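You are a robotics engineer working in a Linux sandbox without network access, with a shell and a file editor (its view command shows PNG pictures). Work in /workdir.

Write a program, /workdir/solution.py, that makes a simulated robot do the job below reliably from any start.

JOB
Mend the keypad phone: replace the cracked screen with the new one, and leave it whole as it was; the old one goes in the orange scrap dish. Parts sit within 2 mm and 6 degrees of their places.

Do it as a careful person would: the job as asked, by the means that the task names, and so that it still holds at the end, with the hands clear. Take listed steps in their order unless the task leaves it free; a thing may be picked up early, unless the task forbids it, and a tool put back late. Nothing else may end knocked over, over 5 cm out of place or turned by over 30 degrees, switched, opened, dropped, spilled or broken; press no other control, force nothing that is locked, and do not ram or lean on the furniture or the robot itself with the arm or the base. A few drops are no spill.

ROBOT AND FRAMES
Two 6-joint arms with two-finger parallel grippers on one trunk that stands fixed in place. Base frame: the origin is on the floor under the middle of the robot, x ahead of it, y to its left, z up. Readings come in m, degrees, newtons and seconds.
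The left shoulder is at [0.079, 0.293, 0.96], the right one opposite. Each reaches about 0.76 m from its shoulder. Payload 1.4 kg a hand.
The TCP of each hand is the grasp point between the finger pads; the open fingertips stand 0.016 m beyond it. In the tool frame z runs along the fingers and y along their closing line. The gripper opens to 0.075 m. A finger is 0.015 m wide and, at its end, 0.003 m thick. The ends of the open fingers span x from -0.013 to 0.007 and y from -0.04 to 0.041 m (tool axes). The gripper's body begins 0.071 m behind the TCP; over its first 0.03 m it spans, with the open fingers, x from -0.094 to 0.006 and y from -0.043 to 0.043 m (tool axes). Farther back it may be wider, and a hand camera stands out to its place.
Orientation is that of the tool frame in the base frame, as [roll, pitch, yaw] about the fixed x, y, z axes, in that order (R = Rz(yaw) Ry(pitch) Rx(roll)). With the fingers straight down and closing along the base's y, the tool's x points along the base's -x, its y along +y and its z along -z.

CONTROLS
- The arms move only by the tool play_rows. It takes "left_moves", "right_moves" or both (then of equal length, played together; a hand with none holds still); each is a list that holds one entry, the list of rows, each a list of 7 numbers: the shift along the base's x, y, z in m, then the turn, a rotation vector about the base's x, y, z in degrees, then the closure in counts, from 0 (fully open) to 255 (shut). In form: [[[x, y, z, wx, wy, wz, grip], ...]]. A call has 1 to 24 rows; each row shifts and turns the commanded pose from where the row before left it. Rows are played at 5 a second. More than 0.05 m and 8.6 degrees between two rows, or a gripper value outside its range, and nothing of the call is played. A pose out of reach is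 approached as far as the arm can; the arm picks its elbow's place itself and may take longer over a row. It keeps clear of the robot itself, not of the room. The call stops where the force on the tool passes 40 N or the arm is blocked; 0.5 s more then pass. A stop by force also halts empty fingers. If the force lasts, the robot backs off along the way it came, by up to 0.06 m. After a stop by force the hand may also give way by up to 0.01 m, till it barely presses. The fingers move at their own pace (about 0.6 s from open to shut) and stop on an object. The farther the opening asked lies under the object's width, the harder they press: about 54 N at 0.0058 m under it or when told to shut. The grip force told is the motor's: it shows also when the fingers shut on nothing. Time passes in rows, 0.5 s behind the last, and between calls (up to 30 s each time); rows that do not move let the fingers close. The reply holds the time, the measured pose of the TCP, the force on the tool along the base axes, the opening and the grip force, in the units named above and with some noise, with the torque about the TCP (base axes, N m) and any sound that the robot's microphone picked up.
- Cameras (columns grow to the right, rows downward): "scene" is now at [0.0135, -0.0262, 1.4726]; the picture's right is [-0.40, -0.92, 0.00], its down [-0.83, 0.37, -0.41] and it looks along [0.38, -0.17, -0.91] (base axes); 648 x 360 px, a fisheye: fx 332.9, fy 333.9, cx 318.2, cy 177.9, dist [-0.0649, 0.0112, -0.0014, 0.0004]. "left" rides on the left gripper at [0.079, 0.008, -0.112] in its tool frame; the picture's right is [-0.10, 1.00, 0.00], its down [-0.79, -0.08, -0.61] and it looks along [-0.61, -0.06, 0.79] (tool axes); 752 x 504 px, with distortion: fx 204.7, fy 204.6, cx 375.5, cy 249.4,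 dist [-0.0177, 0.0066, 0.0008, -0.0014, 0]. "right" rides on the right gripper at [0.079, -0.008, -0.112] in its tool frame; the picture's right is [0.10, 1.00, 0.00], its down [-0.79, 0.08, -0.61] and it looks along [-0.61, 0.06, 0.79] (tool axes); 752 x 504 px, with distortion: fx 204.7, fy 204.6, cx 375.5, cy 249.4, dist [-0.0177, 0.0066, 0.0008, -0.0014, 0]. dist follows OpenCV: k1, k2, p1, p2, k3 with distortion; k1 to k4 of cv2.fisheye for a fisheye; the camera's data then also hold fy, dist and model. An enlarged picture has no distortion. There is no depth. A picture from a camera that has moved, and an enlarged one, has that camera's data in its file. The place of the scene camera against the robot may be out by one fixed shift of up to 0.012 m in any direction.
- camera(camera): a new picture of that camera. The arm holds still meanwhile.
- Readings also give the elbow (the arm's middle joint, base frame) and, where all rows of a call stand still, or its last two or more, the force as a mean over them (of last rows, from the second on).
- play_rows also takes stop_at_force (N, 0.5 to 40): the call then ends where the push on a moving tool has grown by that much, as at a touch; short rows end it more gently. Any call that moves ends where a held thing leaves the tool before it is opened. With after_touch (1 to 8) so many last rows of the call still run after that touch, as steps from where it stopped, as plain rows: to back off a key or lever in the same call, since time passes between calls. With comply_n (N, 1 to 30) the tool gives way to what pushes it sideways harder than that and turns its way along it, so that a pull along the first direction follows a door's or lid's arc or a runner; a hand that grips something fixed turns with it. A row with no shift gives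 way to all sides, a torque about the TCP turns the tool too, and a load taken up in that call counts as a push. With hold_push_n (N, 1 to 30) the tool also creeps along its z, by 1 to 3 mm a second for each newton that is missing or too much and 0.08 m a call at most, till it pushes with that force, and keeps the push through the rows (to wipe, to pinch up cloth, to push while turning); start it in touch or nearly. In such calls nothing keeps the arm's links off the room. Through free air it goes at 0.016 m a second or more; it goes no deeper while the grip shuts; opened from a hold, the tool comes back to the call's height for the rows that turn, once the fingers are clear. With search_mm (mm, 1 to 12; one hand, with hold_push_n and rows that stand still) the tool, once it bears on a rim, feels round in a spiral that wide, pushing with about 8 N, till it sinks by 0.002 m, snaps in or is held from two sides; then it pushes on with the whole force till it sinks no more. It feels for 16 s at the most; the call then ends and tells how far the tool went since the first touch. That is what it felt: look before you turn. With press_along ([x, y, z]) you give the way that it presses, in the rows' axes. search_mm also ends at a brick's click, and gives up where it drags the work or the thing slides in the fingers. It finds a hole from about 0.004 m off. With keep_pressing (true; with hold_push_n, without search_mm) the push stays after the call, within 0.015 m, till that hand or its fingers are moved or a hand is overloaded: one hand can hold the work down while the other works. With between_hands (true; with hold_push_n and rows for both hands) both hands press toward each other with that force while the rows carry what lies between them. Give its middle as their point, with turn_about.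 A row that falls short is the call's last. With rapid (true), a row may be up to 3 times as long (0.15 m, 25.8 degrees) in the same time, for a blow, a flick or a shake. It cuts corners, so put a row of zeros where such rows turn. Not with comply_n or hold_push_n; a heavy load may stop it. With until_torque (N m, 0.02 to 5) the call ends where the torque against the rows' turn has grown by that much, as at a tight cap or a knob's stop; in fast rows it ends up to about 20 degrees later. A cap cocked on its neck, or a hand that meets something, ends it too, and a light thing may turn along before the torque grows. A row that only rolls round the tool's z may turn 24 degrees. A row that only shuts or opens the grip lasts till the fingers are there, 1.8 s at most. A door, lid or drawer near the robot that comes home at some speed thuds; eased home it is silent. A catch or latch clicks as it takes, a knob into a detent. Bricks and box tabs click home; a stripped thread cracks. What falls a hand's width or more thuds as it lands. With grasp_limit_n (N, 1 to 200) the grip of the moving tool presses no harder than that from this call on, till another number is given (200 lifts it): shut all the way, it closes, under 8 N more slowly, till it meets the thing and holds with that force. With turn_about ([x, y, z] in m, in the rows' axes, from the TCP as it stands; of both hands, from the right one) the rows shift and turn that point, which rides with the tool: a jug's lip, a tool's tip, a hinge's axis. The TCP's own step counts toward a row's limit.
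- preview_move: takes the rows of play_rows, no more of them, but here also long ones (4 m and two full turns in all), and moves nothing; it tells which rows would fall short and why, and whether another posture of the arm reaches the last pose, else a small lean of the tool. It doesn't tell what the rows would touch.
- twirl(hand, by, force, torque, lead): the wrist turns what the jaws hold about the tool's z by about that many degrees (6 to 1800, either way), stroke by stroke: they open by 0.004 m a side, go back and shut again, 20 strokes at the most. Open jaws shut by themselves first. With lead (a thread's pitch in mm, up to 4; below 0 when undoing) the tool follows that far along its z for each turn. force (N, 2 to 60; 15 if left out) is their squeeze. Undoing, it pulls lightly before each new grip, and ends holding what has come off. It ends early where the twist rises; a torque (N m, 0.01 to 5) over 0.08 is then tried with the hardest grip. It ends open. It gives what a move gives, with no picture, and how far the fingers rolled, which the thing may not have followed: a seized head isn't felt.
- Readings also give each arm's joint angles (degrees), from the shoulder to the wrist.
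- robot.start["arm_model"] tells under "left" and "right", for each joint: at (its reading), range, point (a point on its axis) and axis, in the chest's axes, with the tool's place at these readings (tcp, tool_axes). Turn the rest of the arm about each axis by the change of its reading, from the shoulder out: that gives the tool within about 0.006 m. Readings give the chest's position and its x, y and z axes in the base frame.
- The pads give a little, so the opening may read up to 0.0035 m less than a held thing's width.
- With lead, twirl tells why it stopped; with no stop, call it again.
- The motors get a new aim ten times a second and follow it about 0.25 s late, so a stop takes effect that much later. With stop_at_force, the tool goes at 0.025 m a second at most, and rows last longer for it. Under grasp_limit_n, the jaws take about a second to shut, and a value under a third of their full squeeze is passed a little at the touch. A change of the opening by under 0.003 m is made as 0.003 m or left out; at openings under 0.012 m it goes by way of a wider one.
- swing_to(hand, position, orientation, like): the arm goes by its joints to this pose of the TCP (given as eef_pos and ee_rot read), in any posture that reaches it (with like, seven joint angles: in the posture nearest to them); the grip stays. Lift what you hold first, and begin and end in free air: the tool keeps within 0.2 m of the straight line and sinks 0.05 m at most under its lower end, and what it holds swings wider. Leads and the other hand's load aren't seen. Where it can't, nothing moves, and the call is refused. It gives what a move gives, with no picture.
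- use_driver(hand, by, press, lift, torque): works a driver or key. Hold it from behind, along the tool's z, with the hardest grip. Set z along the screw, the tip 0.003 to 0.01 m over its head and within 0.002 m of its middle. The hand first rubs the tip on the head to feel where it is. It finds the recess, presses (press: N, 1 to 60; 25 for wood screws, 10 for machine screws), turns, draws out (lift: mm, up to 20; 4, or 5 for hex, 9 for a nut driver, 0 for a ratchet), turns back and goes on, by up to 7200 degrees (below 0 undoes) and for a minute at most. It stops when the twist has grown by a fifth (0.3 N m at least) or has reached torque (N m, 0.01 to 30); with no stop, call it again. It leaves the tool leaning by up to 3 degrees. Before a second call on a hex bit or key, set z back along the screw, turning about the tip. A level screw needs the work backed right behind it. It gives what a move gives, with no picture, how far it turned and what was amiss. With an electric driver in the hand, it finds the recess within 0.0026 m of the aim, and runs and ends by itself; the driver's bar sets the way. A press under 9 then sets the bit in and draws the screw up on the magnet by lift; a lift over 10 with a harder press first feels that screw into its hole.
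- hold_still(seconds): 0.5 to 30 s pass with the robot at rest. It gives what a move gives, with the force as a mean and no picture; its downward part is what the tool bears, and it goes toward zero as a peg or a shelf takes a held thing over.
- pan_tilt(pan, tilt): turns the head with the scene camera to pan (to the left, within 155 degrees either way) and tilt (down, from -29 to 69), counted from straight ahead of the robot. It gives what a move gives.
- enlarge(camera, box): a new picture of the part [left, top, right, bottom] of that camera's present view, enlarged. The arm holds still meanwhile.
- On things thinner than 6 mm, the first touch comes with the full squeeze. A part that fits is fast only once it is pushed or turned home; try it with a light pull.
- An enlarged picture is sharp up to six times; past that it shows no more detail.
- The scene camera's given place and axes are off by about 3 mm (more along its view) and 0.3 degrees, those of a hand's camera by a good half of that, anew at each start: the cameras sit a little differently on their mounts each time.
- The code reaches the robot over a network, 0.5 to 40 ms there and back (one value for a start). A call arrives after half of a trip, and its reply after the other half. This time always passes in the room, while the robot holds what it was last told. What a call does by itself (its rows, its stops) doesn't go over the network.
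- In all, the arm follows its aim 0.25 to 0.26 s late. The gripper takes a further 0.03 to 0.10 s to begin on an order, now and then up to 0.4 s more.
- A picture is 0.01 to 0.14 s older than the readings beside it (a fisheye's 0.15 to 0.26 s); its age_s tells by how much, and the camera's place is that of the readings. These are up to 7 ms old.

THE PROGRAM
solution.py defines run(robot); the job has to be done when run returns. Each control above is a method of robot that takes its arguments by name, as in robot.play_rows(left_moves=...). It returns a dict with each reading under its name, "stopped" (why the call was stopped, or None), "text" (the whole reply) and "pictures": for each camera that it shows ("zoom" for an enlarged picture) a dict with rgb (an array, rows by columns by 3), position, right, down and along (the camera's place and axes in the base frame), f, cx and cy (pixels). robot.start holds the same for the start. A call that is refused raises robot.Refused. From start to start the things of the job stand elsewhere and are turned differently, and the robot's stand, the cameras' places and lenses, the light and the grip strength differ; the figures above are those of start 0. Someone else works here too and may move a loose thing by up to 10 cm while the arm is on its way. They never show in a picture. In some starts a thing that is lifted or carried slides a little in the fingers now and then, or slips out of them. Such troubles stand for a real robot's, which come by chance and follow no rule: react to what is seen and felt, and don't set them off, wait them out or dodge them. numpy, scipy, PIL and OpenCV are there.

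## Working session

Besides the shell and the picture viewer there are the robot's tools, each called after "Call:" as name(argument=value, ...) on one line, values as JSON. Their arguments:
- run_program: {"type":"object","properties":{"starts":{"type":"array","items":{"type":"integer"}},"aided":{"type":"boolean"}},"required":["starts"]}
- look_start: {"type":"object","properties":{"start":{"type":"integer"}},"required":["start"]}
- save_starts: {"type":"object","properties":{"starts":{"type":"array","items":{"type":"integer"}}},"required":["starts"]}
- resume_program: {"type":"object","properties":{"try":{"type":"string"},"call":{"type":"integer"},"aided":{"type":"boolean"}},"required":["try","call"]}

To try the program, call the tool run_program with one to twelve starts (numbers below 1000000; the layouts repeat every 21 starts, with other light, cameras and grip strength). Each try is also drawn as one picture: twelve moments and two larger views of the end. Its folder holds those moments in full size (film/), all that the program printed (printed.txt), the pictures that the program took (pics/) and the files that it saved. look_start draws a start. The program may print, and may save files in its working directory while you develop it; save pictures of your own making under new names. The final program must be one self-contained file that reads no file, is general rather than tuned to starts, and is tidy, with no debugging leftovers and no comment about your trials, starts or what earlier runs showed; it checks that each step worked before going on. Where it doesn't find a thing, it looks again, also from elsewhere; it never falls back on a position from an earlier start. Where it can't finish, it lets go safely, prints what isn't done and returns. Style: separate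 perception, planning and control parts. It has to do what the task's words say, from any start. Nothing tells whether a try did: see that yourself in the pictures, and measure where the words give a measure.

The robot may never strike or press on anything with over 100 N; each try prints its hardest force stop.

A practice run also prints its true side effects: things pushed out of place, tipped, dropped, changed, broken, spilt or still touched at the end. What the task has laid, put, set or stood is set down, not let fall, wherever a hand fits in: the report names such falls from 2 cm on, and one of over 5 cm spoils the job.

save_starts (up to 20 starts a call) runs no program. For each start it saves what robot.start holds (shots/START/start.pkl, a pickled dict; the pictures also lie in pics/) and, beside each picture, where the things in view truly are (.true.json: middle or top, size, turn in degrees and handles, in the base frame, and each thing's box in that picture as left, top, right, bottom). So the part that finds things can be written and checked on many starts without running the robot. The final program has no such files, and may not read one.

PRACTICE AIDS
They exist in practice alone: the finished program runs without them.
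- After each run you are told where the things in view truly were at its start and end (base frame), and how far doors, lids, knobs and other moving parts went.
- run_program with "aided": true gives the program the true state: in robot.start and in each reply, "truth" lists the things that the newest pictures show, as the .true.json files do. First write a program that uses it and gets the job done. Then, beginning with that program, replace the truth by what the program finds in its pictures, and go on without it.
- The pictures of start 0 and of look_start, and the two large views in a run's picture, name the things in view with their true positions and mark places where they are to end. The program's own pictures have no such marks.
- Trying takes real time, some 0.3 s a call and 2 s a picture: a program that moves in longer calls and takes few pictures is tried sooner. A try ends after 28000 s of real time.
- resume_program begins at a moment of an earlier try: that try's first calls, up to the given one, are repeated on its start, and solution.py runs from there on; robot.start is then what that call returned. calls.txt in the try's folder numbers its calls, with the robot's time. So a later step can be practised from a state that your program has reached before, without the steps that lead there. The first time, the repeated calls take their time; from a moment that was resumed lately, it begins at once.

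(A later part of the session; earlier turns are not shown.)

```bash
cd /workdir; cat src/a_geometry.py src/b_shapes.py
```

```text
"""Replace the cracked screen of a keypad phone that is clamped in a vise.

The cover and the screen frame (with the keypad in it) come off, the cracked screen goes into the
orange dish, the new one into the pocket, and frame and cover are pressed back on. Every step is
steered and checked by fitting edge models of the parts to the camera's pictures.

Lengths are in mm, angles in degrees and forces in N. A pose is a 4 x 4 matrix.
"""
import itertools
from dataclasses import dataclass, replace

import cv2
import numpy as np
from scipy.spatial.transform import Rotation

# ======================================================================================
# Geometry
# ======================================================================================


def pose(rotation=np.eye(3), position=(0, 0, 0)):
    result = np.eye(4)
    result[:3, :3], result[:3, 3] = rotation, position
    return result


def rotation_by(vector):
    return cv2.Rodrigues(np.radians(np.asarray(vector, float)))[0]


def twist(motion):
    """The pose made of a shift and a rotation vector."""
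    return pose(rotation_by(motion[3:]), motion[:3])


def flat(x=0.0, y=0.0, z=0.0, yaw=0.0):
    return twist((x, y, z, 0, 0, yaw))


def inverse(T):
    return pose(T[:3, :3].T, -T[:3, :3].T @ T[:3, 3])


def apply(T, points):
    return np.asarray(points) @ T[:3, :3].T + T[:3, 3]


def difference(goal, now):
    """The shift and the rotation vector, in the common frame, that lead from one pose to another."""
    turn = Rotation.from_matrix(goal[:3, :3] @ now[:3, :3].T).as_rotvec(degrees=True)
    return np.r_[goal[:3, 3] - now[:3, 3], turn]


def moved(T, motion):
    """The pose after a shift and a turn about its own origin, both in the common frame."""
    return pose(rotation_by(motion[3:]) @ T[:3, :3], T[:3, 3] + motion[:3])


def raised(T, height):
    return flat(z=height) @ T


def offset_from(reference, T):
    """Shift and rotation vector of a pose, seen from the reference."""
    return difference(inverse(reference) @ T, np.eye(4))


def yaw_of(T):
    return np.degrees(np.arctan2(T[1, 0], T[0, 0]))


def slant_of(T):
    return np.degrees(np.arccos(np.clip(T[2, 2], -1, 1)))


def levelled(T):
    return flat(*T[:3, 3], yaw_of(T))


def unit(vectors):
    return vectors / np.maximum(np.linalg.norm(vectors, axis=-1, keepdims=True), 1e-9)


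def within(motion, tolerance):
    return bool(np.all(np.abs(motion) <= tolerance))


# ======================================================================================
# Shapes of the things: the origin is the middle of the underside, x points to the screen's end
# ======================================================================================

# The way the Lab colour changes from the outside of an edge to its inside.
ANY = np.zeros(3)
LIGHT, RED, YELLOW, LIME, GREEN, GOLD, ORANGE = unit(np.array(
    [(1, 0, 0), (0, 1, 0.3), (0.3, 0, 1), (0.6, -0.7, 0.4), (0.5, -1, 0.4), (0.5, 0.7, 0.7), (0.4, 0.4, 1)]))
GREY = np.array([0.5, -2, -0.8])    # a faint change, so it counts double


class Shape:
    """Straight edges and the boxes that hide what is behind them.

    An edge has a start, an end, its inward direction, a colour hint and a facing: it shows only
    where its wall faces the camera (1), only where it does not (-1), or in either case (0).
    """

    def __init__(self, edges, solids=()):
        self.edges = np.array(edges, float)
        self.start, self.end, self.inward, self.hint = np.split(self.edges[:, :12], 4, axis=1)
        self.facing = self.edges[:, 12]
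        self.solids = np.array(solids, float).reshape(-1, 3, 2)
        self.radius = np.abs(np.r_[self.start, self.end][:, :2]).max()
        self.corners = np.array([point for box in self.solids for point in itertools.product(*box)])

    def joined(self, other, shift):
        """This shape with another one set on it."""
        edges = other.edges + np.r_[shift, shift, np.zeros(7)]
        return Shape(np.r_[self.edges, edges], np.r_[self.solids, other.solids + np.reshape(shift, (3, 1))])


def outline(near, far, half_width, z, hint, trim=1.0, sides="nflr", y=0.0, facing=0):
    """The edges of a level rectangle: near, far, left and right."""
    left, right = y + half_width, y - half_width
    edges = {"n": [near, right + trim, z, near, left - trim, z, 1, 0, 0],
             "f": [far, right + trim, z, far, left - trim, z, -1, 0, 0],
             "l": [near + trim, left, z, far - trim, left, z, 0, -1, 0],
             "r": [near + trim, right, z, far - trim, right, z, 0, 1, 0]}
    return [np.r_[edges[side], hint, facing] for side in sides]


def discs(xs, ys, z, radius, hint):
    edges = []
    for x, y, angle in itertools.product(xs, ys, np.radians(range(0, 360, 45))):
        out = np.array([np.cos(angle), np.sin(angle), 0])
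        middle, along = (x, y, z) + radius * out, np.cross((0, 0, 0.3), out)
        edges.append(np.r_[middle - along, middle + along, -out, hint, 0])
    return edges


def block(half_length, half_width, bottom, top):
    return -half_length, half_length, -half_width, half_width, bottom, top


def finger_shape(opening):
    """The outlines of both fingers in the hand's frame."""
    lines = [((1, 0.08, 0), (7, 0.08, 0), (0, 0, 1)),
             ((13.82, 0.08, 2.7), (30.32, 0.08, 24.7), (-1, 0, 0)),
             ((-0.59, 3.47, 3.7), (-0.59, 6.29, 19.7), (0, -1, 0)),
             ((-0.94, 7.46, 27.7), (-0.94, 14.51, 44.7), (0, -1, 0)),
             ((-0.51, 0.3, 0.7), (-0.51, 1.5, 0.7), (1, 0, 1))]
    gap = np.array([0, opening / 2, 0])
    return Shape([np.r_[(start + gap) * side, (end + gap) * side, inward * side, -LIGHT, 0]
                  for start, end, inward in lines for side in np.array([(1, 1, 1), (1, -1, 1)])])


def hand_hulls(opening):
    """Convex pieces that cover the fingers and the gripper's body, in the hand's frame."""
    sections = [(-1, 13, 4.5), (22, 30, 8), (50, 53, 18.5), (85, 65, 45)]
    fingers = [[(x, side * (opening / 2 + y), z) for z, front, thick in pair
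                for x in (-2, front) for y in (-1, thick)]
               for side in (1, -1) for pair in zip(sections, sections[1:])]
    return fingers + [list(itertools.product((-3, 100), (-46, 46), (84, 100)))]


VISE = Shape(outline(-75.4, 0, 39.7, 7, LIGHT, 2, "n") + outline(0, 75.5, 39.7, 7, ANY, 2, "f")
             + outline(-75.5, 75.5, 39.83, 6.7, GREY, 2, "lr", 0.09) + discs((-65.85, 65.85), (-30, 30), 8.35, 3.2, ANY)
             + [edge for y in (-30, 30) for edge in outline(-66.2, -65.6, 2.7, 8.95, -LIGHT, 1, "nf", y)]
             + [edge for y in (-10.5, 10.5) for edge in outline(-69.8, 0, 5.5, 8.8, -LIGHT, 1, "n", y)]
             + outline(-70, -56, 15.75, 22, -LIGHT, 1, "lr")
             + outline(-68, 0, 13.9, 22.75, YELLOW, 1, "n") + outline(-68, -56, 13.95, 27.5, YELLOW, 1, "lr")
             + outline(-68, -56.45, 13.9, 28, LIME, 1, "f") + outline(56, 68.1, 13.9, 27.75, YELLOW, 1, "flr")
             + outline(-55.9, 0, 23.8, 23.15, RED, 4, "n"),
             [block(75.7, 39.6, 0, 7.2), block(70, 16, 0, 22), block(68, 13.8, 22, 27.6),
              block(55.6, 23.4, 22.4, 30.3), (-76, -70, -4, 4, 11, 19)])
BOARD = Shape(outline(-51.5, 2.56, 19.1, 31.1, -RED, 1, "nlr") + outline(-51.5, 2.56, 19.1, 31.4, GREEN, 1, "f")
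              + discs(-44.05 + 9 * np.arange(5), (-10.95, 0, 10.95), 31.1, 2.56, GOLD)
              + outline(2.6, 51.7, 19.6, 30.7, -RED, 1, "flr") + outline(4.6, 49.4, 17.45, 31.1, GREEN, 1, "flr"),
              [(2.5, 4.6, -19.6, 19.6, 31.1, 33)])
SCREEN = Shape(outline(-22, 22, 16.9, 3.95, LIGHT, 1, "nfflr") + outline(-22, 22, 16.9, 0.1, LIGHT, facing=1)
               + outline(-20.5, 0, 15.4, 4.2, -LIGHT, 1, "nlr") + outline(0, 20.5, 15.4, 4.2, ANY, 1, "lr"),
               [block(22, 17, 0, 4)])
FRAME = Shape(outline(-54.1, 53.9, 21.7, 6.2, ANY) + outline(-54.1, 53.9, 21.8, 0.2, ANY)
              + outline(7, 46.9, 14.95, 6.2, -LIGHT) + outline(-51.7, -2.4, 19.75, 6.2, -LIGHT, 1, "lr"),
              [block(53.9, 21.8, 0, 6.2)])
KEYPAD = Shape(outline(-21, 21, 16, 6.75, LIGHT, 2, "lr"), [block(21, 16, 2, 6.75)])
COVER = Shape(outline(-56.25, 56, 23.9, 8.27, ANY, 4) + outline(50.45, 52.1, 5.9, 8.27, -RED, 0.3, "nf")
              + outline(6.25, 47.4, 15.43, 8.27, -RED, 1, "nlr") + outline(6.25, 47.4, 15.43, 8.27, -LIGHT, 1, "f")
              + outline(-48.8, -4.9, 16.7, 8.27, -RED, 1, "nlr"),
              [block(56, 23.8, 0, 8.3)])
MAT = Shape(outline(-95, 95, 65, 3, LIGHT, 3), [block(95, 65, 0, 3)])
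DISH = Shape(outline(-45, 45, 37.5, 19.7, ORANGE, 7, facing=-1) + outline(-43.2, 43.2, 35.7, 0.5, ORANGE, 7, facing=1),
             [block(43.5, 36, 0, 20)])


@dataclass(frozen=True)
class Part:
    """A part of the phone: where it sits, and how it is gripped and put back."""
    shape: Shape
    seat: np.ndarray    # its place in the vise's frame
    width: float
    heel: float         # where along it the fingertips' heels go
    bite: tuple         # the least and the most that they may stay above its underside
    squeeze: float
    entry: float        # the height over its seat from which it may touch the phone
    snaps: bool         # whether it has to be pressed home


PARTS = {
    "cracked screen": Part(SCREEN, flat(27, 0, 31.1), 34, -3, (0.3, 3.0), 20, 2, False),
    "new screen": Part(SCREEN, flat(27, 0, 31.1), 34, -3, (1.2, 2.9), 20, 2, False),
    "frame": Part(FRAME.joined(KEYPAD, (-27, 0, 2.7)), flat(0, 0, 30.3), 43.6, -9, (0.7, 3.7), 35, 5, True),
    "cover": Part(COVER, flat(0, 0, 30.3), 47.6, -4, (1.2, 5.0), 35, 7, True),
}
SCREEN_CORNER = flat(-22, -17)      # near, right and below
FRAME_REST, SCREEN_REST = flat(30, 31, 13), flat(58, -34, 14)     # the mat's blocks
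DISH_FLOOR = flat(z=4)
```

```bash
cd /workdir; cat src/c_perception.py
```

```text
# ======================================================================================
# Perception: fitting shapes to pictures
# ======================================================================================

FIXED = (1e-3,) * 6
LOOSE = (3, 3, 2, 2, 2, 3)


@dataclass(eq=False)
class Thing:
    """A shape at a pose: in the base frame or, while it is held, in the hand's frame."""
    name: str
    shape: Shape
    pose: np.ndarray
    slack: tuple = LOOSE    # how far the pose may be off, along and about its own axes
    held: bool = False
    match: float = 0.0      # the share of its visible edges that the last picture confirmed


class View:
    """An undistorted picture in Lab colours, with the parts that the fingers hide marked."""

    def __init__(self, picture):
        lab = cv2.cvtColor(picture["rgb"].astype(np.float32) / 255, cv2.COLOR_RGB2Lab)
        self.lab = cv2.GaussianBlur(lab, (0, 0), 0.8)
        self.f = picture["f"]
        self.centre = np.array([picture["cx"], picture["cy"]])
        self.clear = np.zeros(lab.shape[:2], np.uint8)
        self.clear[6:-6, 6:-6] = 1

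    def pixels(self, points):
        return self.f * points[..., :2] / np.maximum(points[..., 2:], 1) + self.centre

    def hide(self, points):
        hull = cv2.convexHull(np.round(self.pixels(points)).astype(np.int32))
        cv2.fillConvexPoly(self.clear, hull, 0)

    def shows(self, points):
        size = np.array(self.clear.shape[::-1])
        column, row = np.clip(self.pixels(points), 0, size - 1).astype(int).T
        return (self.clear[row, column] > 0) & (points[:, 2] > 20)

    def from_above(self, image, T, half, cell):
        """The image as it falls on the xy plane of T (camera frame), `half` cells to each side."""
        lens = np.array([[self.f, 0, self.centre[0]], [0, self.f, self.centre[1]], [0, 0, 1]])
        corner = apply(T, (-half * cell, -half * cell, 0))
        mapping = lens @ np.column_stack([T[:3, 0] * cell, T[:3, 1] * cell, corner])
        return cv2.warpPerspective(image, mapping, (2 * half + 1,) * 2,
                                   flags=cv2.INTER_LINEAR | cv2.WARP_INVERSE_MAP)


def camera_pose(picture):
    axes = np.column_stack([picture["right"], picture["down"], picture["along"]])
    return pose(Rotation.from_matrix(axes).as_matrix(), 1000 * np.array(picture["position"]))


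def hidden_by(shape, T, points, margin):
    """Which of the points (camera frame) lie behind the solids of a shape at T."""
    local = apply(inverse(T), points)[:, None]
    rays = unit(inverse(T)[:3, 3] - local)
    rays[np.abs(rays) < 1e-9] = 1e-9
    low = (shape.solids[:, :, 0] - margin - local) / rays
    high = (shape.solids[:, :, 1] + margin - local) / rays
    enter, leave = np.minimum(low, high).max(axis=2), np.maximum(low, high).min(axis=2)
    return (leave > np.maximum(enter, 1.2 if margin > 0 else 0)).any(axis=1)


def edge_points(shape, T, counts):
    """Evenly spread points of the edges that the shape does not hide itself, and their edges."""
    edge = np.repeat(np.arange(len(counts)), counts)
    share = np.concatenate([(np.arange(n) + 0.5) / n for n in counts])
    points = shape.start[edge] + share[:, None] * (shape.end - shape.start)[edge]
    facing = np.sign(((points - inverse(T)[:3, 3]) * shape.inward[edge]).sum(axis=1))
    keep = ~hidden_by(shape, T, apply(T, points), -0.35) & (facing * shape.facing[edge] >= 0)
    return points[keep], edge[keep]


def rise(change, hint):
    """How strongly a change of colour runs the way of the hint; without a hint any way counts."""
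    along = np.maximum((change * hint).sum(axis=-1), 0)
    return np.where(hint.any(axis=-1), along, np.linalg.norm(change, axis=-1))


class Trace:
    """The steps of colour that a picture has across the visible edges of one shape."""

    def __init__(self, view, shape, T, others, reach):
        self.view, self.reach = view, reach
        spans = view.pixels(apply(T, shape.end)) - view.pixels(apply(T, shape.start))
        counts = np.clip(np.linalg.norm(spans, axis=1) / 9, 1, 60).astype(int)
        points, edge = edge_points(shape, T, counts)
        keep = view.shows(apply(T, points))
        for other, where in others:
            keep &= ~hidden_by(other, where, apply(T, points), 0.4)
        self.points, edge = points[keep], edge[keep]
        self.crosswise = np.abs(shape.inward[edge, 0]) > 0.5
        if not keep.any():
            return
        self.base = view.pixels(apply(T, self.points))
        along = unit(spans[edge])
        across = along[:, ::-1] * (-1, 1)
        inside = view.pixels(apply(T, self.points + 0.1 * shape.inward[edge])) - self.base
        self.across = across * np.sign((inside * across).sum(axis=1, keepdims=True))

        steps = np.arange(-reach - 2, reach + 2.01, 0.5)
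        line = self.base[:, None] + steps[None, :, None] * self.across[:, None]
        profile = np.mean([cv2.remap(view.lab, (line + k * along[:, None]).astype(np.float32), None,
                                     cv2.INTER_LINEAR, borderMode=cv2.BORDER_REPLICATE)
                           for k in (-3, -1.5, 0, 1.5, 3)], axis=0)
        strength = rise(profile[:, 2:] - profile[:, :-2], shape.hint[edge][:, None])
        before, here, after = strength[:, :-2], strength[:, 1:-1], strength[:, 2:]
        peak = (here >= before) & (here > after) & (here > 1.0)
        vertex = steps[2:-2] + 0.25 * (before - after) / np.minimum(before - 2 * here + after, -1e-6)
        self.places, self.strength = np.where(peak, vertex, 0), np.where(peak, here, 0)

    def compare(self, T):
        """With the shape at T: each point's miss in pixels, its weight, and its pixels per mm."""
        points = apply(T, self.points)
        place = ((self.view.pixels(points) - self.base) * self.across).sum(axis=1)
        misses = self.places - place[:, None]
        merit = self.strength * np.exp(-0.5 * (misses / (self.reach / 1.5)) ** 2)
        best = np.arange(len(points)), merit.argmax(axis=1)
        weight = np.minimum(self.strength[best] / 4, 1) / (1 + (misses[best] / (self.reach / 5)) ** 2)
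        depthwise = -(self.across * points[:, :2]).sum(axis=1) / points[:, 2]
        slope = np.column_stack([self.across, depthwise]) * self.view.f / points[:, 2:]
        return misses[best], weight, slope

    def match(self, T):
        """The share of the points that lie on an edge; lengthwise and crosswise edges count alike."""
        miss, weight, _ = self.compare(T)
        hit = (weight > 0) / (1 + (miss / 1.35) ** 4)
        shares = [(hit[group].sum() + 0.5) / (group.sum() + 2) for group in (self.crosswise, ~self.crosswise)]
        return float(np.sqrt(np.prod(shares)))


def adjust(view, shape, guess, slack, others, reaches=(14, 9, 6, 4, 3)):
    """The pose near a guess at which a shape fits the picture best, and its match (camera frame)."""
    T, stiffness = guess, 1 / np.square(slack)
    for reach in reaches:
        trace = Trace(view, shape, T, others, reach)
        if not len(trace.points):
            return T, 0.0
        for _ in range(4):
            miss, weight, slope = trace.compare(T)
            slope = slope @ T[:3, :3]
            rows = np.hstack([slope, np.radians(np.cross(trace.points, slope))])
            weighted = rows.T * weight / (0.5 * reach) ** 2
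            pull = weighted @ miss - stiffness * offset_from(guess, T)
            T = T @ twist(np.linalg.solve(weighted @ rows + np.diag(stiffness), pull))
    return T, trace.match(T)


def adjust_thoroughly(view, shape, guess, slack, others):
    """Adjust from several poses: edges that lie close together are easily taken for each other."""
    def best_of(trials):
        fits = [best] + [adjust(view, shape, T, slack, others, (6, 4, 3)) for T in trials]
        return max(fits, key=lambda fit: fit[1] - 0.03 * np.linalg.norm(offset_from(guess, fit[0]) / slack))

    best = adjust(view, shape, guess, slack, others)
    ray = unit(best[0][:3, 3])
    best = best_of([guess] + [flat(*size * ray) @ best[0] for size in (-1.5, 1.5)])
    if best[1] < 0.87:
        across = 1.3 * unit(np.cross(ray, best[0][:3, 1]))
        best = best_of([flat(*shift * across) @ best[0] @ twist((0, 0, 0, 0, pitch * 100 / shape.radius, 0))
                        for shift, pitch in itertools.product(range(-2, 3), repeat=2) if abs(shift * pitch) < 3])
    return best


def candidates(view, camera, shape, guess, span, cell, turns=(0,), lifts=(0,), count=1):
    """The likeliest poses of a shape that is slid, turned and lifted about a guess."""
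    reach, border = int(span / cell), int(shape.radius / cell) + 2
    size = 2 * reach + 1
    per_cell = view.f * cell / np.linalg.norm(guess[:3, 3] - camera[:3, 3])
    image = cv2.GaussianBlur(view.lab, (0, 0), 0.6 * per_cell)
    counts = np.ceil(np.linalg.norm(shape.end - shape.start, axis=1) / 9).astype(int)
    found = []
    for lift, turn in itertools.product(lifts, turns):
        trial = guess @ flat(z=lift, yaw=turn)
        T = inverse(camera) @ trial
        points, edges = edge_points(shape, T, counts)
        total = np.zeros((size, size), np.float32)
        for height in np.unique(points[:, 2]):
            plane = (T @ flat(z=height), reach + border, cell)
            top = view.from_above(image, *plane)
            unseen = cv2.erode(view.from_above(view.clear, *plane), None) == 0
            slopes = [cv2.Sobel(top, -1, *order, scale=1 / 8) for order in ((1, 0), (0, 1))]
            for edge in np.unique(edges[points[:, 2] == height]):
                change = cv2.addWeighted(slopes[0], shape.inward[edge, 0], slopes[1], shape.inward[edge, 1], 0)
                hint = shape.hint[edge].astype(np.float32)
                score = np.maximum(change @ hint, 0) if hint.any() else np.linalg.norm(change, axis=2)
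                score /= score + 2
                score[unseen] = 0.3
                for x, y in np.round(points[edges == edge, :2] / cell).astype(int) + border:
                    total += score[y:y + size, x:x + size]
        for _ in range(count):
            _, best, _, (x, y) = cv2.minMaxLoc(total)
            found.append((best / max(len(points), 1), trial @ flat((x - reach) * cell, (y - reach) * cell)))
            cv2.circle(total, (x, y), int(10 / cell), 0, -1)
    distinct = []
    for _, T in sorted(found, key=lambda item: -item[0]):
        if len(distinct) < count and not any(within(offset_from(other, T), (8, 8, 60, 90, 90, 15)) for other in distinct):
            distinct.append(T)
    return distinct
```

```bash
cd /workdir; cat src/d_bench.py src/e_planning.py
```

```text
# ======================================================================================
# Perception: what lies where on the bench
# ======================================================================================

SEEN = 0.6          # the share of a thing's edges that a picture has to confirm
REST_HEIGHTS = (0, 4, 8, 14, 31)    # table, mat or dish, the vise's plate, the mat's blocks, the phone
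MAP_HALF, MAP_CELL = 130, 2.0


def box_around(points, lens, smallest):
    """The part of a camera's picture that covers points given in its frame."""
    slope = np.hypot(points[:, 0], points[:, 1]) / np.maximum(points[:, 2], 1)
    spread = np.arctan(slope) if lens["model"] == "fisheye" else slope
    pixels = lens["f"] * unit(points[:, :2]) * np.c_[spread] + (lens["cx"], lens["cy"])
    size = np.array(lens["rgb"].shape[1::-1])
    low, high = np.clip([pixels.min(axis=0), pixels.max(axis=0)], 0, size - 1)
    half = np.minimum(np.maximum((high - low) / 2, smallest / 2), size / 2 - 1)
    middle = np.clip((low + high) / 2, half, size - 1 - half)
    return [int(value) for value in np.r_[middle - half, middle + half]]


def square(T, span):
    return apply(T, list(itertools.product((-span, span), (-span, span), (0,))))


class Shot:
    """One picture, with the pose of what carried the camera and the camera's mount on it."""

    def __init__(self, view, carrier, mount=np.eye(4)):
        self.view, self.carrier, self.mount = view, carrier, mount

    @property
    def camera(self):
        return self.carrier @ self.mount

    def camera_for(self, thing):
        """The camera's pose in the frame in which the thing's pose is given."""
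        return self.mount if thing.held else self.camera

    def seen(self, thing):
        return inverse(self.camera_for(thing)) @ thing.pose

    def fit(self, thing, others=(), method=adjust):
        """A copy of the thing at the pose that fits the picture; the others may hide parts of it."""
        hiding = [(other.shape, self.seen(other)) for other in others]
        T, match = method(self.view, thing.shape, self.seen(thing), thing.slack, hiding)
        return replace(thing, pose=self.camera_for(thing) @ T, match=match)

    def refine(self, thing, others=()):
        return self.fit(thing, others, adjust_thoroughly)

    def find(self, thing, span, cell, turns, lifts, count=3, others=()):
        """Fitted copies of a thing at its pose and at the likeliest poses around, the best first."""
        trials = candidates(self.view, self.camera_for(thing), thing.shape, thing.pose, span, cell, turns, lifts, count)
        fits = [self.fit(replace(thing, pose=T), others) for T in [thing.pose] + trials]
        return sorted(fits, key=lambda fit: -fit.match)


class Cameras:
    def __init__(self, robot):
        self.robot, self.lenses = robot, dict(robot.start["pictures"])

    def turn_head(self, pan, tilt):
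        self.robot.pan_tilt(pan=pan, tilt=tilt)
        self.lenses["scene"] = self.robot.camera(camera="scene")["pictures"]["scene"]

    def from_head(self, points):
        lens = self.lenses["scene"]
        box = box_around(apply(inverse(camera_pose(lens)), points), lens, 100)
        picture = self.robot.enlarge(camera="scene", box=box)["pictures"]["zoom"]
        return Shot(View(picture), camera_pose(picture))

    def from_hand(self, arm, points, hide_hand=True):
        box = box_around(apply(inverse(arm.hand @ arm.mount), points), self.lenses[arm.side], 120)
        view = View(self.robot.enlarge(camera=arm.side, box=box)["pictures"]["zoom"])
        for hull in hand_hulls(arm.opening) if hide_hand else ():
            view.hide(apply(inverse(arm.mount), hull))
        return Shot(view, arm.hand, arm.mount)


def is_cracked(shot, screen):
    """Cracks show as fine bright lines in the otherwise smooth glass."""
    plane = (shot.seen(screen) @ flat(z=4), 50, 0.25)
    glass = shot.view.from_above(shot.view.lab[..., 0].copy(), *plane)
    lines = (glass - cv2.medianBlur(cv2.GaussianBlur(glass, (0, 0), 2), 5)) > 4
    return lines[shot.view.from_above(shot.view.clear, *plane) > 0].mean() > 0.02


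def open_table(shot, vise, half, cell):
    """A map, about the vise, of the bare table top: smooth ground that borders on the vise."""
    plane = (inverse(shot.camera) @ vise, half, cell)
    top = cv2.GaussianBlur(shot.view.from_above(shot.view.lab, *plane), (0, 0), 1.0)
    slope = np.linalg.norm([cv2.Sobel(top, -1, *order, scale=1 / 8) for order in ((1, 0), (0, 1))], axis=(0, 3))
    smooth = (slope < 1.8) & (shot.view.from_above(shot.view.clear, *plane) > 0)
    labels = cv2.connectedComponents(smooth.astype(np.uint8), connectivity=4)[1]
    y, x = np.abs(np.mgrid[-half:half + 1, -half:half + 1]) * cell
    beyond_vise = np.maximum(x - VISE.solids[0, 0, 1], y - VISE.solids[0, 1, 1])
    around = labels[(beyond_vise > 8) & (beyond_vise < 25) & smooth]
    table = (labels == np.bincount(around).argmax()).astype(np.uint8)
    return cv2.morphologyEx(table, cv2.MORPH_CLOSE, np.ones((5, 5), np.uint8))


class Missed(Exception):
    """A step did not have its effect."""


class Lost(Missed):
    """A thing is not where it was expected."""

    def __init__(self, name):
        super().__init__(f"the {name} is not where it was expected")
        self.name = name


class Bench:
    """What is known about the things; every look brings it up to date."""

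    WORK_AREA = flat(480, 50, 750)
    HEAD_POSES = ((10, 58), (-20, 55), (35, 55), (0, 40))

    def __init__(self, robot):
        self.cameras = Cameras(robot)
        self.vise, self.table, self.things = None, None, {}
        self.seated = ["cracked screen", "frame", "cover"]

    def phone(self, under=None):
        """The vise with the phone's uppermost layer, as far as that shows under a given part."""
        shape = VISE
        if under is None or not PARTS[under].snaps:
            if "frame" not in self.seated:
                shape = shape.joined(BOARD, (0, 0, 0))
            for name in self.seated[-1:]:
                shape = shape.joined(PARTS[name].shape, PARTS[name].seat[:3, 3])
        return Thing("phone", shape, self.vise, (8, 8, 8, 4, 4, 4))

    def survey(self):
        """Find the phone, the mat and the dish with the head's camera."""
        wanted = [("mat", MAT), ("dish", DISH)]
        for head in self.HEAD_POSES:
            self.cameras.turn_head(*head)
            shot = self.cameras.from_head(square(self.WORK_AREA if self.vise is None else self.vise, 300))
            if self.vise is None and not self.find_phone(shot):
                continue
            wanted = [(name, shape) for name, shape in wanted if not self.scan(shot, Thing(name, shape, self.vise), 290)]
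            if not wanted:
                self.things["new screen"] = Thing("new screen", SCREEN, self.things["mat"].pose @ SCREEN_REST)
                return
        raise Missed(f"the {'phone' if self.vise is None else wanted[0][0]} is not in sight")

    def find_phone(self, shot):
        guess = Thing("phone", VISE.joined(COVER, PARTS["cover"].seat[:3, 3]), self.WORK_AREA, (9, 9, 30, .3, .3, 9))
        for turns, lifts in ((range(-6, 7, 6), (-25, 0, 25)), (range(-42, 43, 6), range(-100, 101, 25))):
            phone = shot.find(guess, 280, 2, turns, lifts)[0]
            if phone.match > SEEN:
                phone = self.cameras.from_head(square(phone.pose, 90)).find(phone, 10, 1, (0,), (-10, 0, 10), 1)[0]
                self.vise = levelled(phone.pose)
                self.table = open_table(shot, self.vise, MAP_HALF, MAP_CELL)
                for name in self.seated:
                    self.things[name] = Thing(name, PARTS[name].shape, self.vise @ PARTS[name].seat)
                return True
        return False

    def scan(self, shot, thing, span):
        """Search a wide picture for a thing that lies flat; tells whether it is there."""
        others = [other for other in self.things.values()
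                  if other.name in PARTS and other.name != thing.name and not other.held]

        def is_taken(fit, by):
            behind = 2 * shot.seen(fit)[None, :3, 3]
            return any(hidden_by(other.shape, shot.seen(other), behind, 0)[0] for other in by)

        def merit(fit):
            distance = np.linalg.norm(offset_from(thing.pose, fit.pose)[:3])
            return fit.match - 0.002 * min(distance, 50) - 0.3 * is_taken(fit, others + [self.phone()])

        guess = replace(thing, pose=flat(*thing.pose[:2, 3], self.vise[2, 3], yaw_of(thing.pose)),
                        slack=(9, 9, 2, 1, 1, 9))
        half_turn = 180 if thing.name in ("frame", "cover") else 90
        turns = range(-half_turn, half_turn, int(np.clip(300 / thing.shape.radius, 3, 9)))
        fits = shot.find(guess, span, 1.5, turns, REST_HEIGHTS if thing.name in PARTS else (0,), 6)
        twins = [other for other in others if other.shape is thing.shape]
        fits = [shot.refine(fit) for fit in [thing] + fits[:4]]
        fits = [fit for fit in fits if fit.match > SEEN and not is_taken(fit, twins)]
        if fits:
            self.things[thing.name] = replace(max(fits, key=merit), slack=LOOSE)
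        return bool(fits)

    def calibrate(self, arm):
        """Measure, against a plain background, where the hand's camera sits over the fingertips."""
        mounts = []
        for opening in (60, 46, 32):
            arm.jaws(opening)
            fingers = Thing("fingers", finger_shape(arm.opening), np.eye(4), (2, 2, 2, .2, .2, .2), held=True)
            corners = itertools.product((-3, 25), (-45, 45), (-5, 45))
            fit = self.cameras.from_hand(arm, apply(arm.hand, list(corners)), hide_hand=False).fit(fingers)
            if fit.match > 0.5:
                mounts.append(offset_from(arm.mount, inverse(fit.pose) @ arm.mount))
        if not mounts:
            raise Lost("fingers")
        arm.mount = arm.mount @ twist(np.median(mounts, axis=0))

    def follow(self, shot, name):
        """Bring the pose of a held part up to date."""
        part, others = self.things[name], [self.phone(name)]
        fit = shot.refine(part, others)
        if fit.match < max(min(part.match - 0.1, 0.75), SEEN):
            fit = shot.refine(shot.find(fit, 20, 0.7, (0,), (-3, 0), 2, others)[0], others)
        if fit.match < 0.4:
            raise Lost(name)
        self.things[name] = fit
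        return [fit]

    def sight_grip(self, arm, name):
        """A part as it is seen to lie between the jaws that have just closed on it."""
        thing = self.things[name]
        x, _, z, _, pitch, _ = offset_from(arm.hand, thing.pose)
        shot = self.cameras.from_hand(arm, apply(thing.pose, thing.shape.corners * 1.3))
        gripped = replace(thing, pose=twist((x, 0, z, 0, pitch, 0)), held=True)
        return shot.refine(gripped, [Thing("board", BOARD, self.vise)])

    def sight_load(self, arm, name):
        points = apply(arm.hand @ self.things[name].pose, self.things[name].shape.corners * 1.3)
        self.follow(self.cameras.from_hand(arm, points), name)

    def sight_phone(self, arm, held=None, span=0, close_up=None):
        """Look at the phone, which tells where the hand truly is, and at what the hand holds."""
        points = square(self.vise, 75 + span) if span > 20 else self.view_of_seat(close_up)
        if held:
            points = np.r_[points, apply(arm.hand @ self.things[held].pose, self.things[held].shape.corners * 1.3)]
        shot = self.cameras.from_hand(arm, points)
        self.place_hand(arm, shot, self.phone(held), span, self.follow(shot, held) if held else [])
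        return shot

    def view_of_seat(self, name):
        """The points that a picture has to cover to show how a part lies in the phone."""
        if name and PARTS[name].shape is SCREEN:
            return square(self.vise @ PARTS[name].seat, 36)
        return apply(self.vise, VISE.corners)

    def place_hand(self, arm, shot, phone, span, others):
        """The vise is fixed, so where a picture shows it tells where the hand truly is."""
        fit = None if span else shot.refine(phone, others)
        if span or fit.match < SEEN:
            span = max(span, 12)
            turns, lifts = np.linspace(-0.2, 0.2, 3) * span, np.linspace(-0.4, 0.4, 5) * span
            fit = shot.refine(shot.find(phone, span, 1.0 + span / 60, turns, lifts, 3, others)[0], others)
        if fit.match < 0.45:
            raise Lost("phone")
        arm.correct(self.vise @ inverse(fit.pose) @ arm.hand)
        shot.carrier = arm.hand

    def take_as_seated(self, arm, name):
        """Check that a part lies flat in its seat and, if so, count it to the phone."""
        seat = self.vise @ PARTS[name].seat
        part = replace(self.things[name], pose=seat)
        shot, phone = self.cameras.from_hand(arm, self.view_of_seat(name)), self.phone(name)
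        self.place_hand(arm, shot, phone, 0, [part])
        part = shot.refine(part, [phone])
        if part.match < 0.8:
            part = shot.refine(shot.find(part, 8, 1, (0,), (0, 3), 2, [phone])[0], [phone])
        self.things[name] = part
        log("seated", name, part.match, offset_from(seat, part.pose))
        if part.match > 0.5 and within(offset_from(seat, part.pose), (1.5, 1.2, 1.5, 2.5, 2, 1.5)):
            self.seated.append(name)
        return name in self.seated

    def in_dish(self, name):
        return within(offset_from(self.things["dish"].pose @ DISH_FLOOR, self.things[name].pose)[:3], (24, 20, 7))

    def sight(self, arm, name, held=None, span=14):
        """Look closely at a thing near its known place."""
        thing = self.things[name]
        if name in self.seated:
            shot = self.sight_phone(arm, held, span, None if span else name)
            seated = replace(thing, pose=self.vise @ PARTS[name].seat, slack=(.5, .5, .1, .1, .1, .5))
            fit = shot.fit(seated, [Thing("board", BOARD, self.vise)])
        else:
            points = square(thing.pose, thing.shape.radius + span)
            shot = self.cameras.from_hand(arm, np.r_[points, square(arm.hand, 30)])
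            others = self.follow(shot, held) if held else []
            fit = None if span else shot.refine(thing, others)
            if span or fit.match < SEEN:
                span = max(span, 8)
                fit = shot.find(thing, span, 1, (-5, 0, 5), np.linspace(-0.8, 0.8, 7) * span, 3, others)[0]
                fit = shot.refine(fit, others)
            if fit.match < 0.5 or name == "new screen" and is_cracked(shot, fit):
                raise Lost(name)
        self.things[name] = replace(fit, slack=LOOSE)
        return shot



# ======================================================================================
# Planning: grips, heights and places
# ======================================================================================

STEEPEST = 30       # the most that the fingers may lean toward the robot
CLEARANCE = 9       # over the phone's top, for all that is carried


def leaning(lean):
    return twist((0, 0, 0, 0, -lean, 0))


def elbow_at(chain, hand):
    """How far an arm's elbow is bent at a pose; 0 if that is out of reach or at a joint's limit."""
    angles, miss = chain.solve(hand, chain.zero)
    return angles[2] if miss < 0.5 and np.all((angles > chain.low + 5) & (angles < chain.high - 5)) else 0


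def least_bend(chain, places, lean):
    return min(elbow_at(chain, raised(place, height) @ leaning(lean)) for place in places for height in (0, 25))


def best_lean(chain, places):
    """The smallest lean that keeps the elbow well bent at all places: a stretched arm trembles."""
    for lean in range(4, STEEPEST, 2):
        if least_bend(chain, places, lean) > 72:
            return lean
    return STEEPEST


def reaches(chain, places):
    return least_bend(chain, places, best_lean(chain, places)) > 42


def grip_on(part, lean):
    """The hand's pose in the frame of a part."""
    return flat(part.heel, 0, np.mean(part.bite)) @ leaning(lean)


def with_lean(chain, place):
    """The hand's pose at a place, leaning as far as the arm needs it to."""
    return place @ leaning(best_lean(chain, [place]))


def carrying_height(bench):
    return bench.vise[2, 3] + bench.phone().shape.corners[:, 2].max() + CLEARANCE


def free_places(bench, name, yaws):
    """Places on the bare table with room for a part and the fingers, the handiest first."""
    free = bench.table.copy()
    for thing in bench.things.values():
        if thing.name != name and not thing.held:
            cells = apply(inverse(bench.vise) @ thing.pose, thing.shape.corners)[:, :2] / MAP_CELL + MAP_HALF
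            cv2.fillConvexPoly(free, cv2.convexHull(np.round(cells).astype(np.int32)), 0)
    room = cv2.distanceTransform(np.pad(free[1:-1, 1:-1], 1), cv2.DIST_L2, 3) * MAP_CELL
    length, width = PARTS[name].shape.solids[0, :2, 1]
    points = [(x, y, 0) for x in np.linspace(-length, length, 9) for y in (-width, 0, width)]
    points += [(x, y, 0) for x in (-5, 15) for y in (-width - 10, width + 10)]
    places = []
    for x, y, yaw in itertools.product(range(-180, 61, 6), range(-180, 181, 6), yaws):
        place = flat(x, y, 0, yaw)
        column, row = np.clip(apply(place, points)[:, :2] / MAP_CELL + MAP_HALF, 0, 2 * MAP_HALF).astype(int).T
        margin = room[row, column].min()
        if margin > 3:
            places.append((min(margin, 16) - 0.06 * np.hypot(x, y) - 0.01 * abs(yaw), bench.vise @ place))
    return [place for _, place in sorted(places, key=lambda item: -item[0])]


def spot_in_dish(chain, dish):
    """The handiest pose for a screen in the dish's frame, or None if the arm reaches none."""
    spots = [DISH_FLOOR @ flat(yaw=side + turn) for side in (0, 90, 180, 270) for turn in (-15, 0, 15)]
    spots = [spot for spot in spots if abs(yaw_of(dish @ spot)) < 75 and reaches(chain, [dish @ spot])]
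    return max(spots, key=lambda spot: least_bend(chain, [dish @ spot], STEEPEST), default=None)
```

```bash
cd /workdir; cat src/f_control.py
```

```text
# ======================================================================================
# Control: one soft arm
# ======================================================================================

# The hand's frame: x ahead, z up along the fingers, the origin midway between the fingertips' heels.
HAND_IN_TOOL = pose(np.diag([-1.0, 1, -1]), (5.5, 0, 15.5))
WIDEST = 75.0


def tool_pose(reply, side):
    rotation = Rotation.from_euler("xyz", reply[f"{side}_ee_rot"], degrees=True).as_matrix()
    return pose(rotation, 1000 * np.array(reply[f"{side}_eef_pos"]))


class Chain:
    """The kinematics of an arm."""

    def __init__(self, start, side):
        model = start["arm_model"][side]
        chest = pose(np.array(start["chest axes"]).T, 1000 * np.array(start["chest position"]))
        self.used = np.linalg.norm(model["axis"], axis=1) > 0.5
        self.zero = np.array(model["at"])[self.used]
        self.low, self.high = np.array(model["range"])[self.used].T
        self.points = apply(chest, 1000 * np.array(model["point"])[self.used])
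        self.axes = unit(np.array(model["axis"])[self.used] @ chest[:3, :3].T)
        tool = chest @ pose(np.array(model["tool_axes"]).T, 1000 * np.array(model["tcp"]))
        self.home = pose(Rotation.from_matrix(tool[:3, :3]).as_matrix(), tool[:3, 3]) @ HAND_IN_TOOL
        self.shift = np.zeros(3)

    def forward(self, angles, tip=np.eye(4)):
        """The pose of a frame that rides with the hand, and its motion per degree of each joint."""
        T, points, axes = np.eye(4), [], []
        for axis, point, angle in zip(self.axes, self.points, angles - self.zero):
            points.append(apply(T, point))
            axes.append(T[:3, :3] @ axis)
            rotation = rotation_by(axis * angle)
            T = T @ pose(rotation, point - rotation @ point)
        T = T @ self.home @ tip
        jacobian = np.hstack([np.radians(np.cross(axes, T[:3, 3] - points)), axes]).T
        return pose(T[:3, :3], T[:3, 3] + self.shift), jacobian

    def solve(self, goal, angles):
        """The joint angles that bring the hand nearest to a pose, and by how much they miss it."""
        weights = np.array([1, 1, 1, 3, 3, 3])
        for _ in range(50):
            T, jacobian = self.forward(angles)
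            miss, jacobian = difference(goal, T) * weights, jacobian * weights[:, None]
            if np.linalg.norm(miss) < 0.005:
                break
            step = np.linalg.solve(jacobian.T @ jacobian + 0.02 * np.eye(6), jacobian.T @ miss)
            angles = np.clip(angles + np.clip(step, -15, 15), self.low, self.high)
        return angles, np.linalg.norm(miss)


class Friction:
    """Learns by how much each joint's aim must lead it: a steady part and one with the motion."""

    def __init__(self):
        self.lead = np.column_stack([np.zeros(6), (0.27, 0.33, 0.15, 0.15, 0.25, 0.12)])
        self.doubt = np.tile(np.diag([0.3, 0.08]) ** 2, (6, 1, 1))

    def ahead(self, way):
        return self.lead[:, 0] + self.lead[:, 1] * way

    def forget(self):
        self.doubt[:, 0, 0] += 0.5

    def learn(self, way, lead, travel):
        scatter = np.array([0.08, 0.16, 0.4, 0.3, 0.1, 0.1]) * (1 + min(travel, 10) / 10)
        self.doubt[:, 0, 0] += (0.1 * scatter) ** 2 + 0.002 * travel
        for joint in np.flatnonzero(way):
            row = np.array([1, way[joint]])
            spread = self.doubt[joint] @ row
            gain = spread / (row @ spread + scatter[joint] ** 2)
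            self.lead[joint] += gain * np.clip(lead[joint] - row @ self.lead[joint], -1, 1)
            self.doubt[joint] -= np.outer(gain, spread)


class Interrupted(Exception):
    """The robot ended a move early."""


class Arm:
    """Moves a hand by its joints, making up for their offsets, play, friction and softness."""

    PLAY = np.array([0.13, 0, 0, 0, 0.05, 0.03])
    SCATTER = np.array([0.05, 0.07, 0.13, 0.12, 0.07, 0.06])
    STIFFNESS = np.radians([80e3, 80e3, 80e3, 30e3, 20e3, 20e3]) * np.radians(1)
    DOUBT = np.array([2, 2, 2, 2, 2, 2, 6, 6, 6]) ** 2     # of the joints' offsets and the base's shift

    def __init__(self, robot, side):
        self.robot, self.side = robot, side
        self.chain, self.friction = Chain(robot.start, side), Friction()
        hand = tool_pose(robot.start, side) @ HAND_IN_TOOL
        self.mount = inverse(hand) @ camera_pose(robot.start["pictures"][side])
        self.offset, self.play = np.zeros(6), np.zeros(6)
        self.motors = self.chain.zero
        self.read(robot.start)
        self.aim, self.unsent = self.motors, np.zeros(6)
        self.grip, self.heard = 255 * max(0.0, 1 - self.opening / WIDEST), ""

    @property
    def angles(self):
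        return self.motors - self.play + self.offset

    @property
    def hand(self):
        return self.chain.forward(self.angles)[0]

    def read(self, reply):
        angles = np.array(reply[f"{self.side}_joint angles"])[self.chain.used]
        motors, _ = self.chain.solve(flat(*self.chain.shift) @ tool_pose(reply, self.side) @ HAND_IN_TOOL, angles)
        self.play = np.clip(self.play + motors - self.motors, -self.PLAY, self.PLAY)
        self.motors, self.opening = motors, 1000 * reply[f"{self.side}_opening"]

    def correct(self, hand):
        """Take the pose at which a picture shows the hand as the true one."""
        for _ in range(4):
            T, jacobian = self.chain.forward(self.angles)
            effect = np.hstack([jacobian, np.eye(6, 3)])
            spread = effect * self.DOUBT
            change = spread.T @ np.linalg.solve(spread @ effect.T, difference(hand, T))
            self.offset, self.chain.shift = self.offset + change[:6], self.chain.shift + change[6:]

    def error(self, goal, tip):
        return offset_from(goal, self.hand @ tip)

    def rows_to(self, aims):
        """Rows that lead through the aims. The robot takes them in steps of 0.1 mm and 0.01 degrees."""
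        tools = [self.chain.forward(aim, inverse(HAND_IN_TOOL))[0] for aim in [self.aim, *aims]]
        rows = []
        for before, after in zip(tools, tools[1:]):
            motion = difference(after, before)
            count = 1 + int(max(np.linalg.norm(motion[:3]) / 45, np.linalg.norm(motion[3:]) / 8))
            for _ in range(count):
                due = self.unsent + motion / count
                step = np.r_[due[:3].round(1), due[3:].round(2)]
                self.unsent = due - step
                rows.append([*(step[:3] / 1000).tolist(), *step[3:].tolist(), float(self.grip)])
        return rows

    def play_aims(self, aims, **options):
        """Command the joint angles one after the other, as a rule in one row each."""
        rows = self.rows_to(aims)
        for first in range(0, len(rows), 24):
            reply = self.robot.play_rows(**{f"{self.side}_moves": [rows[first:first + 24]]}, **options)
            self.read(reply)
            self.heard += str(reply.get("heard", ""))
            if reply["stopped"] or "out of reach" in reply["text"]:
                self.aim = self.slack_aim()
                self.friction.forget()
                raise Interrupted(reply["stopped"] or "out of reach")
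        self.aim = aims[-1]

    def glide(self, path, lead, way, speed):
        """Follow a path of joint angles, given by its share from 0 to 1, and come to a soft stop."""
        def aim(share):
            return path(share) - self.offset + lead - 0.2 * way * (1 - share)

        motion = difference(self.chain.forward(aim(1))[0], self.chain.forward(aim(0))[0])
        seconds = max(np.linalg.norm(motion[:3]) / speed, np.linalg.norm(motion[3:]) / 30)
        times = np.linspace(0, 1, max(7, int(9 * seconds) + 2))[1:]
        self.play_aims([aim(1 - (1 - t) ** 3 * (1 + 3 * t)) for t in times])

    def move(self, goal, speed=100):
        """Take the hand to a pose in a straight line."""
        start, origin = self.angles, self.hand
        motion = difference(goal, origin)
        knots = [start]
        for share in np.linspace(0, 1, int(np.linalg.norm(motion) / 20) + 2)[1:]:
            angles, miss = self.chain.solve(moved(origin, motion * share), knots[-1])
            if miss > 2:
                raise Interrupted("out of reach")
            knots.append(angles)
        knots = np.array(knots)
        way = np.sign(np.round(knots[-1] - knots[-2], 1))
        shares = np.linspace(0, 1, len(knots))
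        self.glide(lambda share: np.array([np.interp(share, shares, joint) for joint in knots.T]),
                   self.friction.ahead(way), way, speed)
        self.friction.learn(way, self.aim - self.motors + self.play, np.abs(knots[-1] - start).max())

    def correction(self, goal, tip, tolerance):
        """A small change of only those joints that gain more than their scatter costs."""
        T, jacobian = self.chain.forward(self.angles, tip)
        weights = np.kron(np.eye(2), goal[:3, :3].T) / np.reshape(tolerance, (6, 1))
        miss, jacobian = weights @ difference(goal, T), weights @ jacobian
        options = []
        for chosen in map(np.array, itertools.product((0, 1), repeat=6)):
            used = jacobian * chosen
            change = np.linalg.solve(used.T @ used + 0.02 * np.eye(6), used.T @ miss)
            cost = np.sum((miss - used @ change) ** 2) + 0.5 * np.sum((used * self.SCATTER) ** 2)
            options.append((cost if chosen.any() else np.inf, change))
        return min(options, key=lambda option: option[0])[1]

    def nudge(self, goal, tip, tolerance):
        change = self.correction(goal, tip, tolerance)
        start, way = self.angles, np.sign(change)
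        self.glide(lambda share: start + share * change, self.friction.ahead(way), way, 30)
        self.friction.learn(way, self.aim - self.motors + self.play, np.abs(change).max())

    def creep(self, goal, tip, tolerance):
        """Go so slowly that the arm's own tremor lets a part find its way into its place."""
        change = self.correction(goal, tip, tolerance)
        start = self.angles - self.offset + self.friction.ahead(np.clip(change / 0.2, -1, 1))
        self.play_aims([start + share * change for share in np.linspace(0, 1, 24)])

    def settle(self, goal, tip, tolerance, tries=4):
        """Nudge, by the motors' readings, until a frame of the hand is at its goal."""
        for _ in range(tries):
            self.nudge(goal, tip, tolerance)
            if within(self.error(goal, tip), tolerance):
                break

    def bearing(self, goal, tip, down, sideways=(0, 0)):
        """The aim with which a frame of the hand, held up at its goal, pushes with a force."""
        force = np.r_[sideways, -down]
        angles = self.chain.solve(goal @ inverse(tip), self.angles)[0]
        lever = unit(force) @ self.chain.forward(angles, tip)[1][:3]
        give = np.linalg.norm(force) * lever / self.STIFFNESS
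        return angles - self.offset + self.friction.ahead(np.tanh(lever)) + give

    def shift_aim(self, aim, speed=25):
        motion = difference(self.chain.forward(aim)[0], self.chain.forward(self.aim)[0])
        rows = 2 + int(5 * np.linalg.norm(motion) / speed)
        self.play_aims(np.linspace(self.aim, aim, rows + 1)[1:])

    def slack_aim(self):
        """The aim at which the joints rest where they are, without any pull."""
        return self.motors - self.play + self.friction.ahead(0)

    def relax(self):
        self.shift_aim(self.slack_aim(), 60)

    def jaws(self, opening, force=200):
        self.grip = 255 * float(np.clip(1 - opening / WIDEST, 0, 1))
        self.play_aims([self.aim], grasp_limit_n=force)
```

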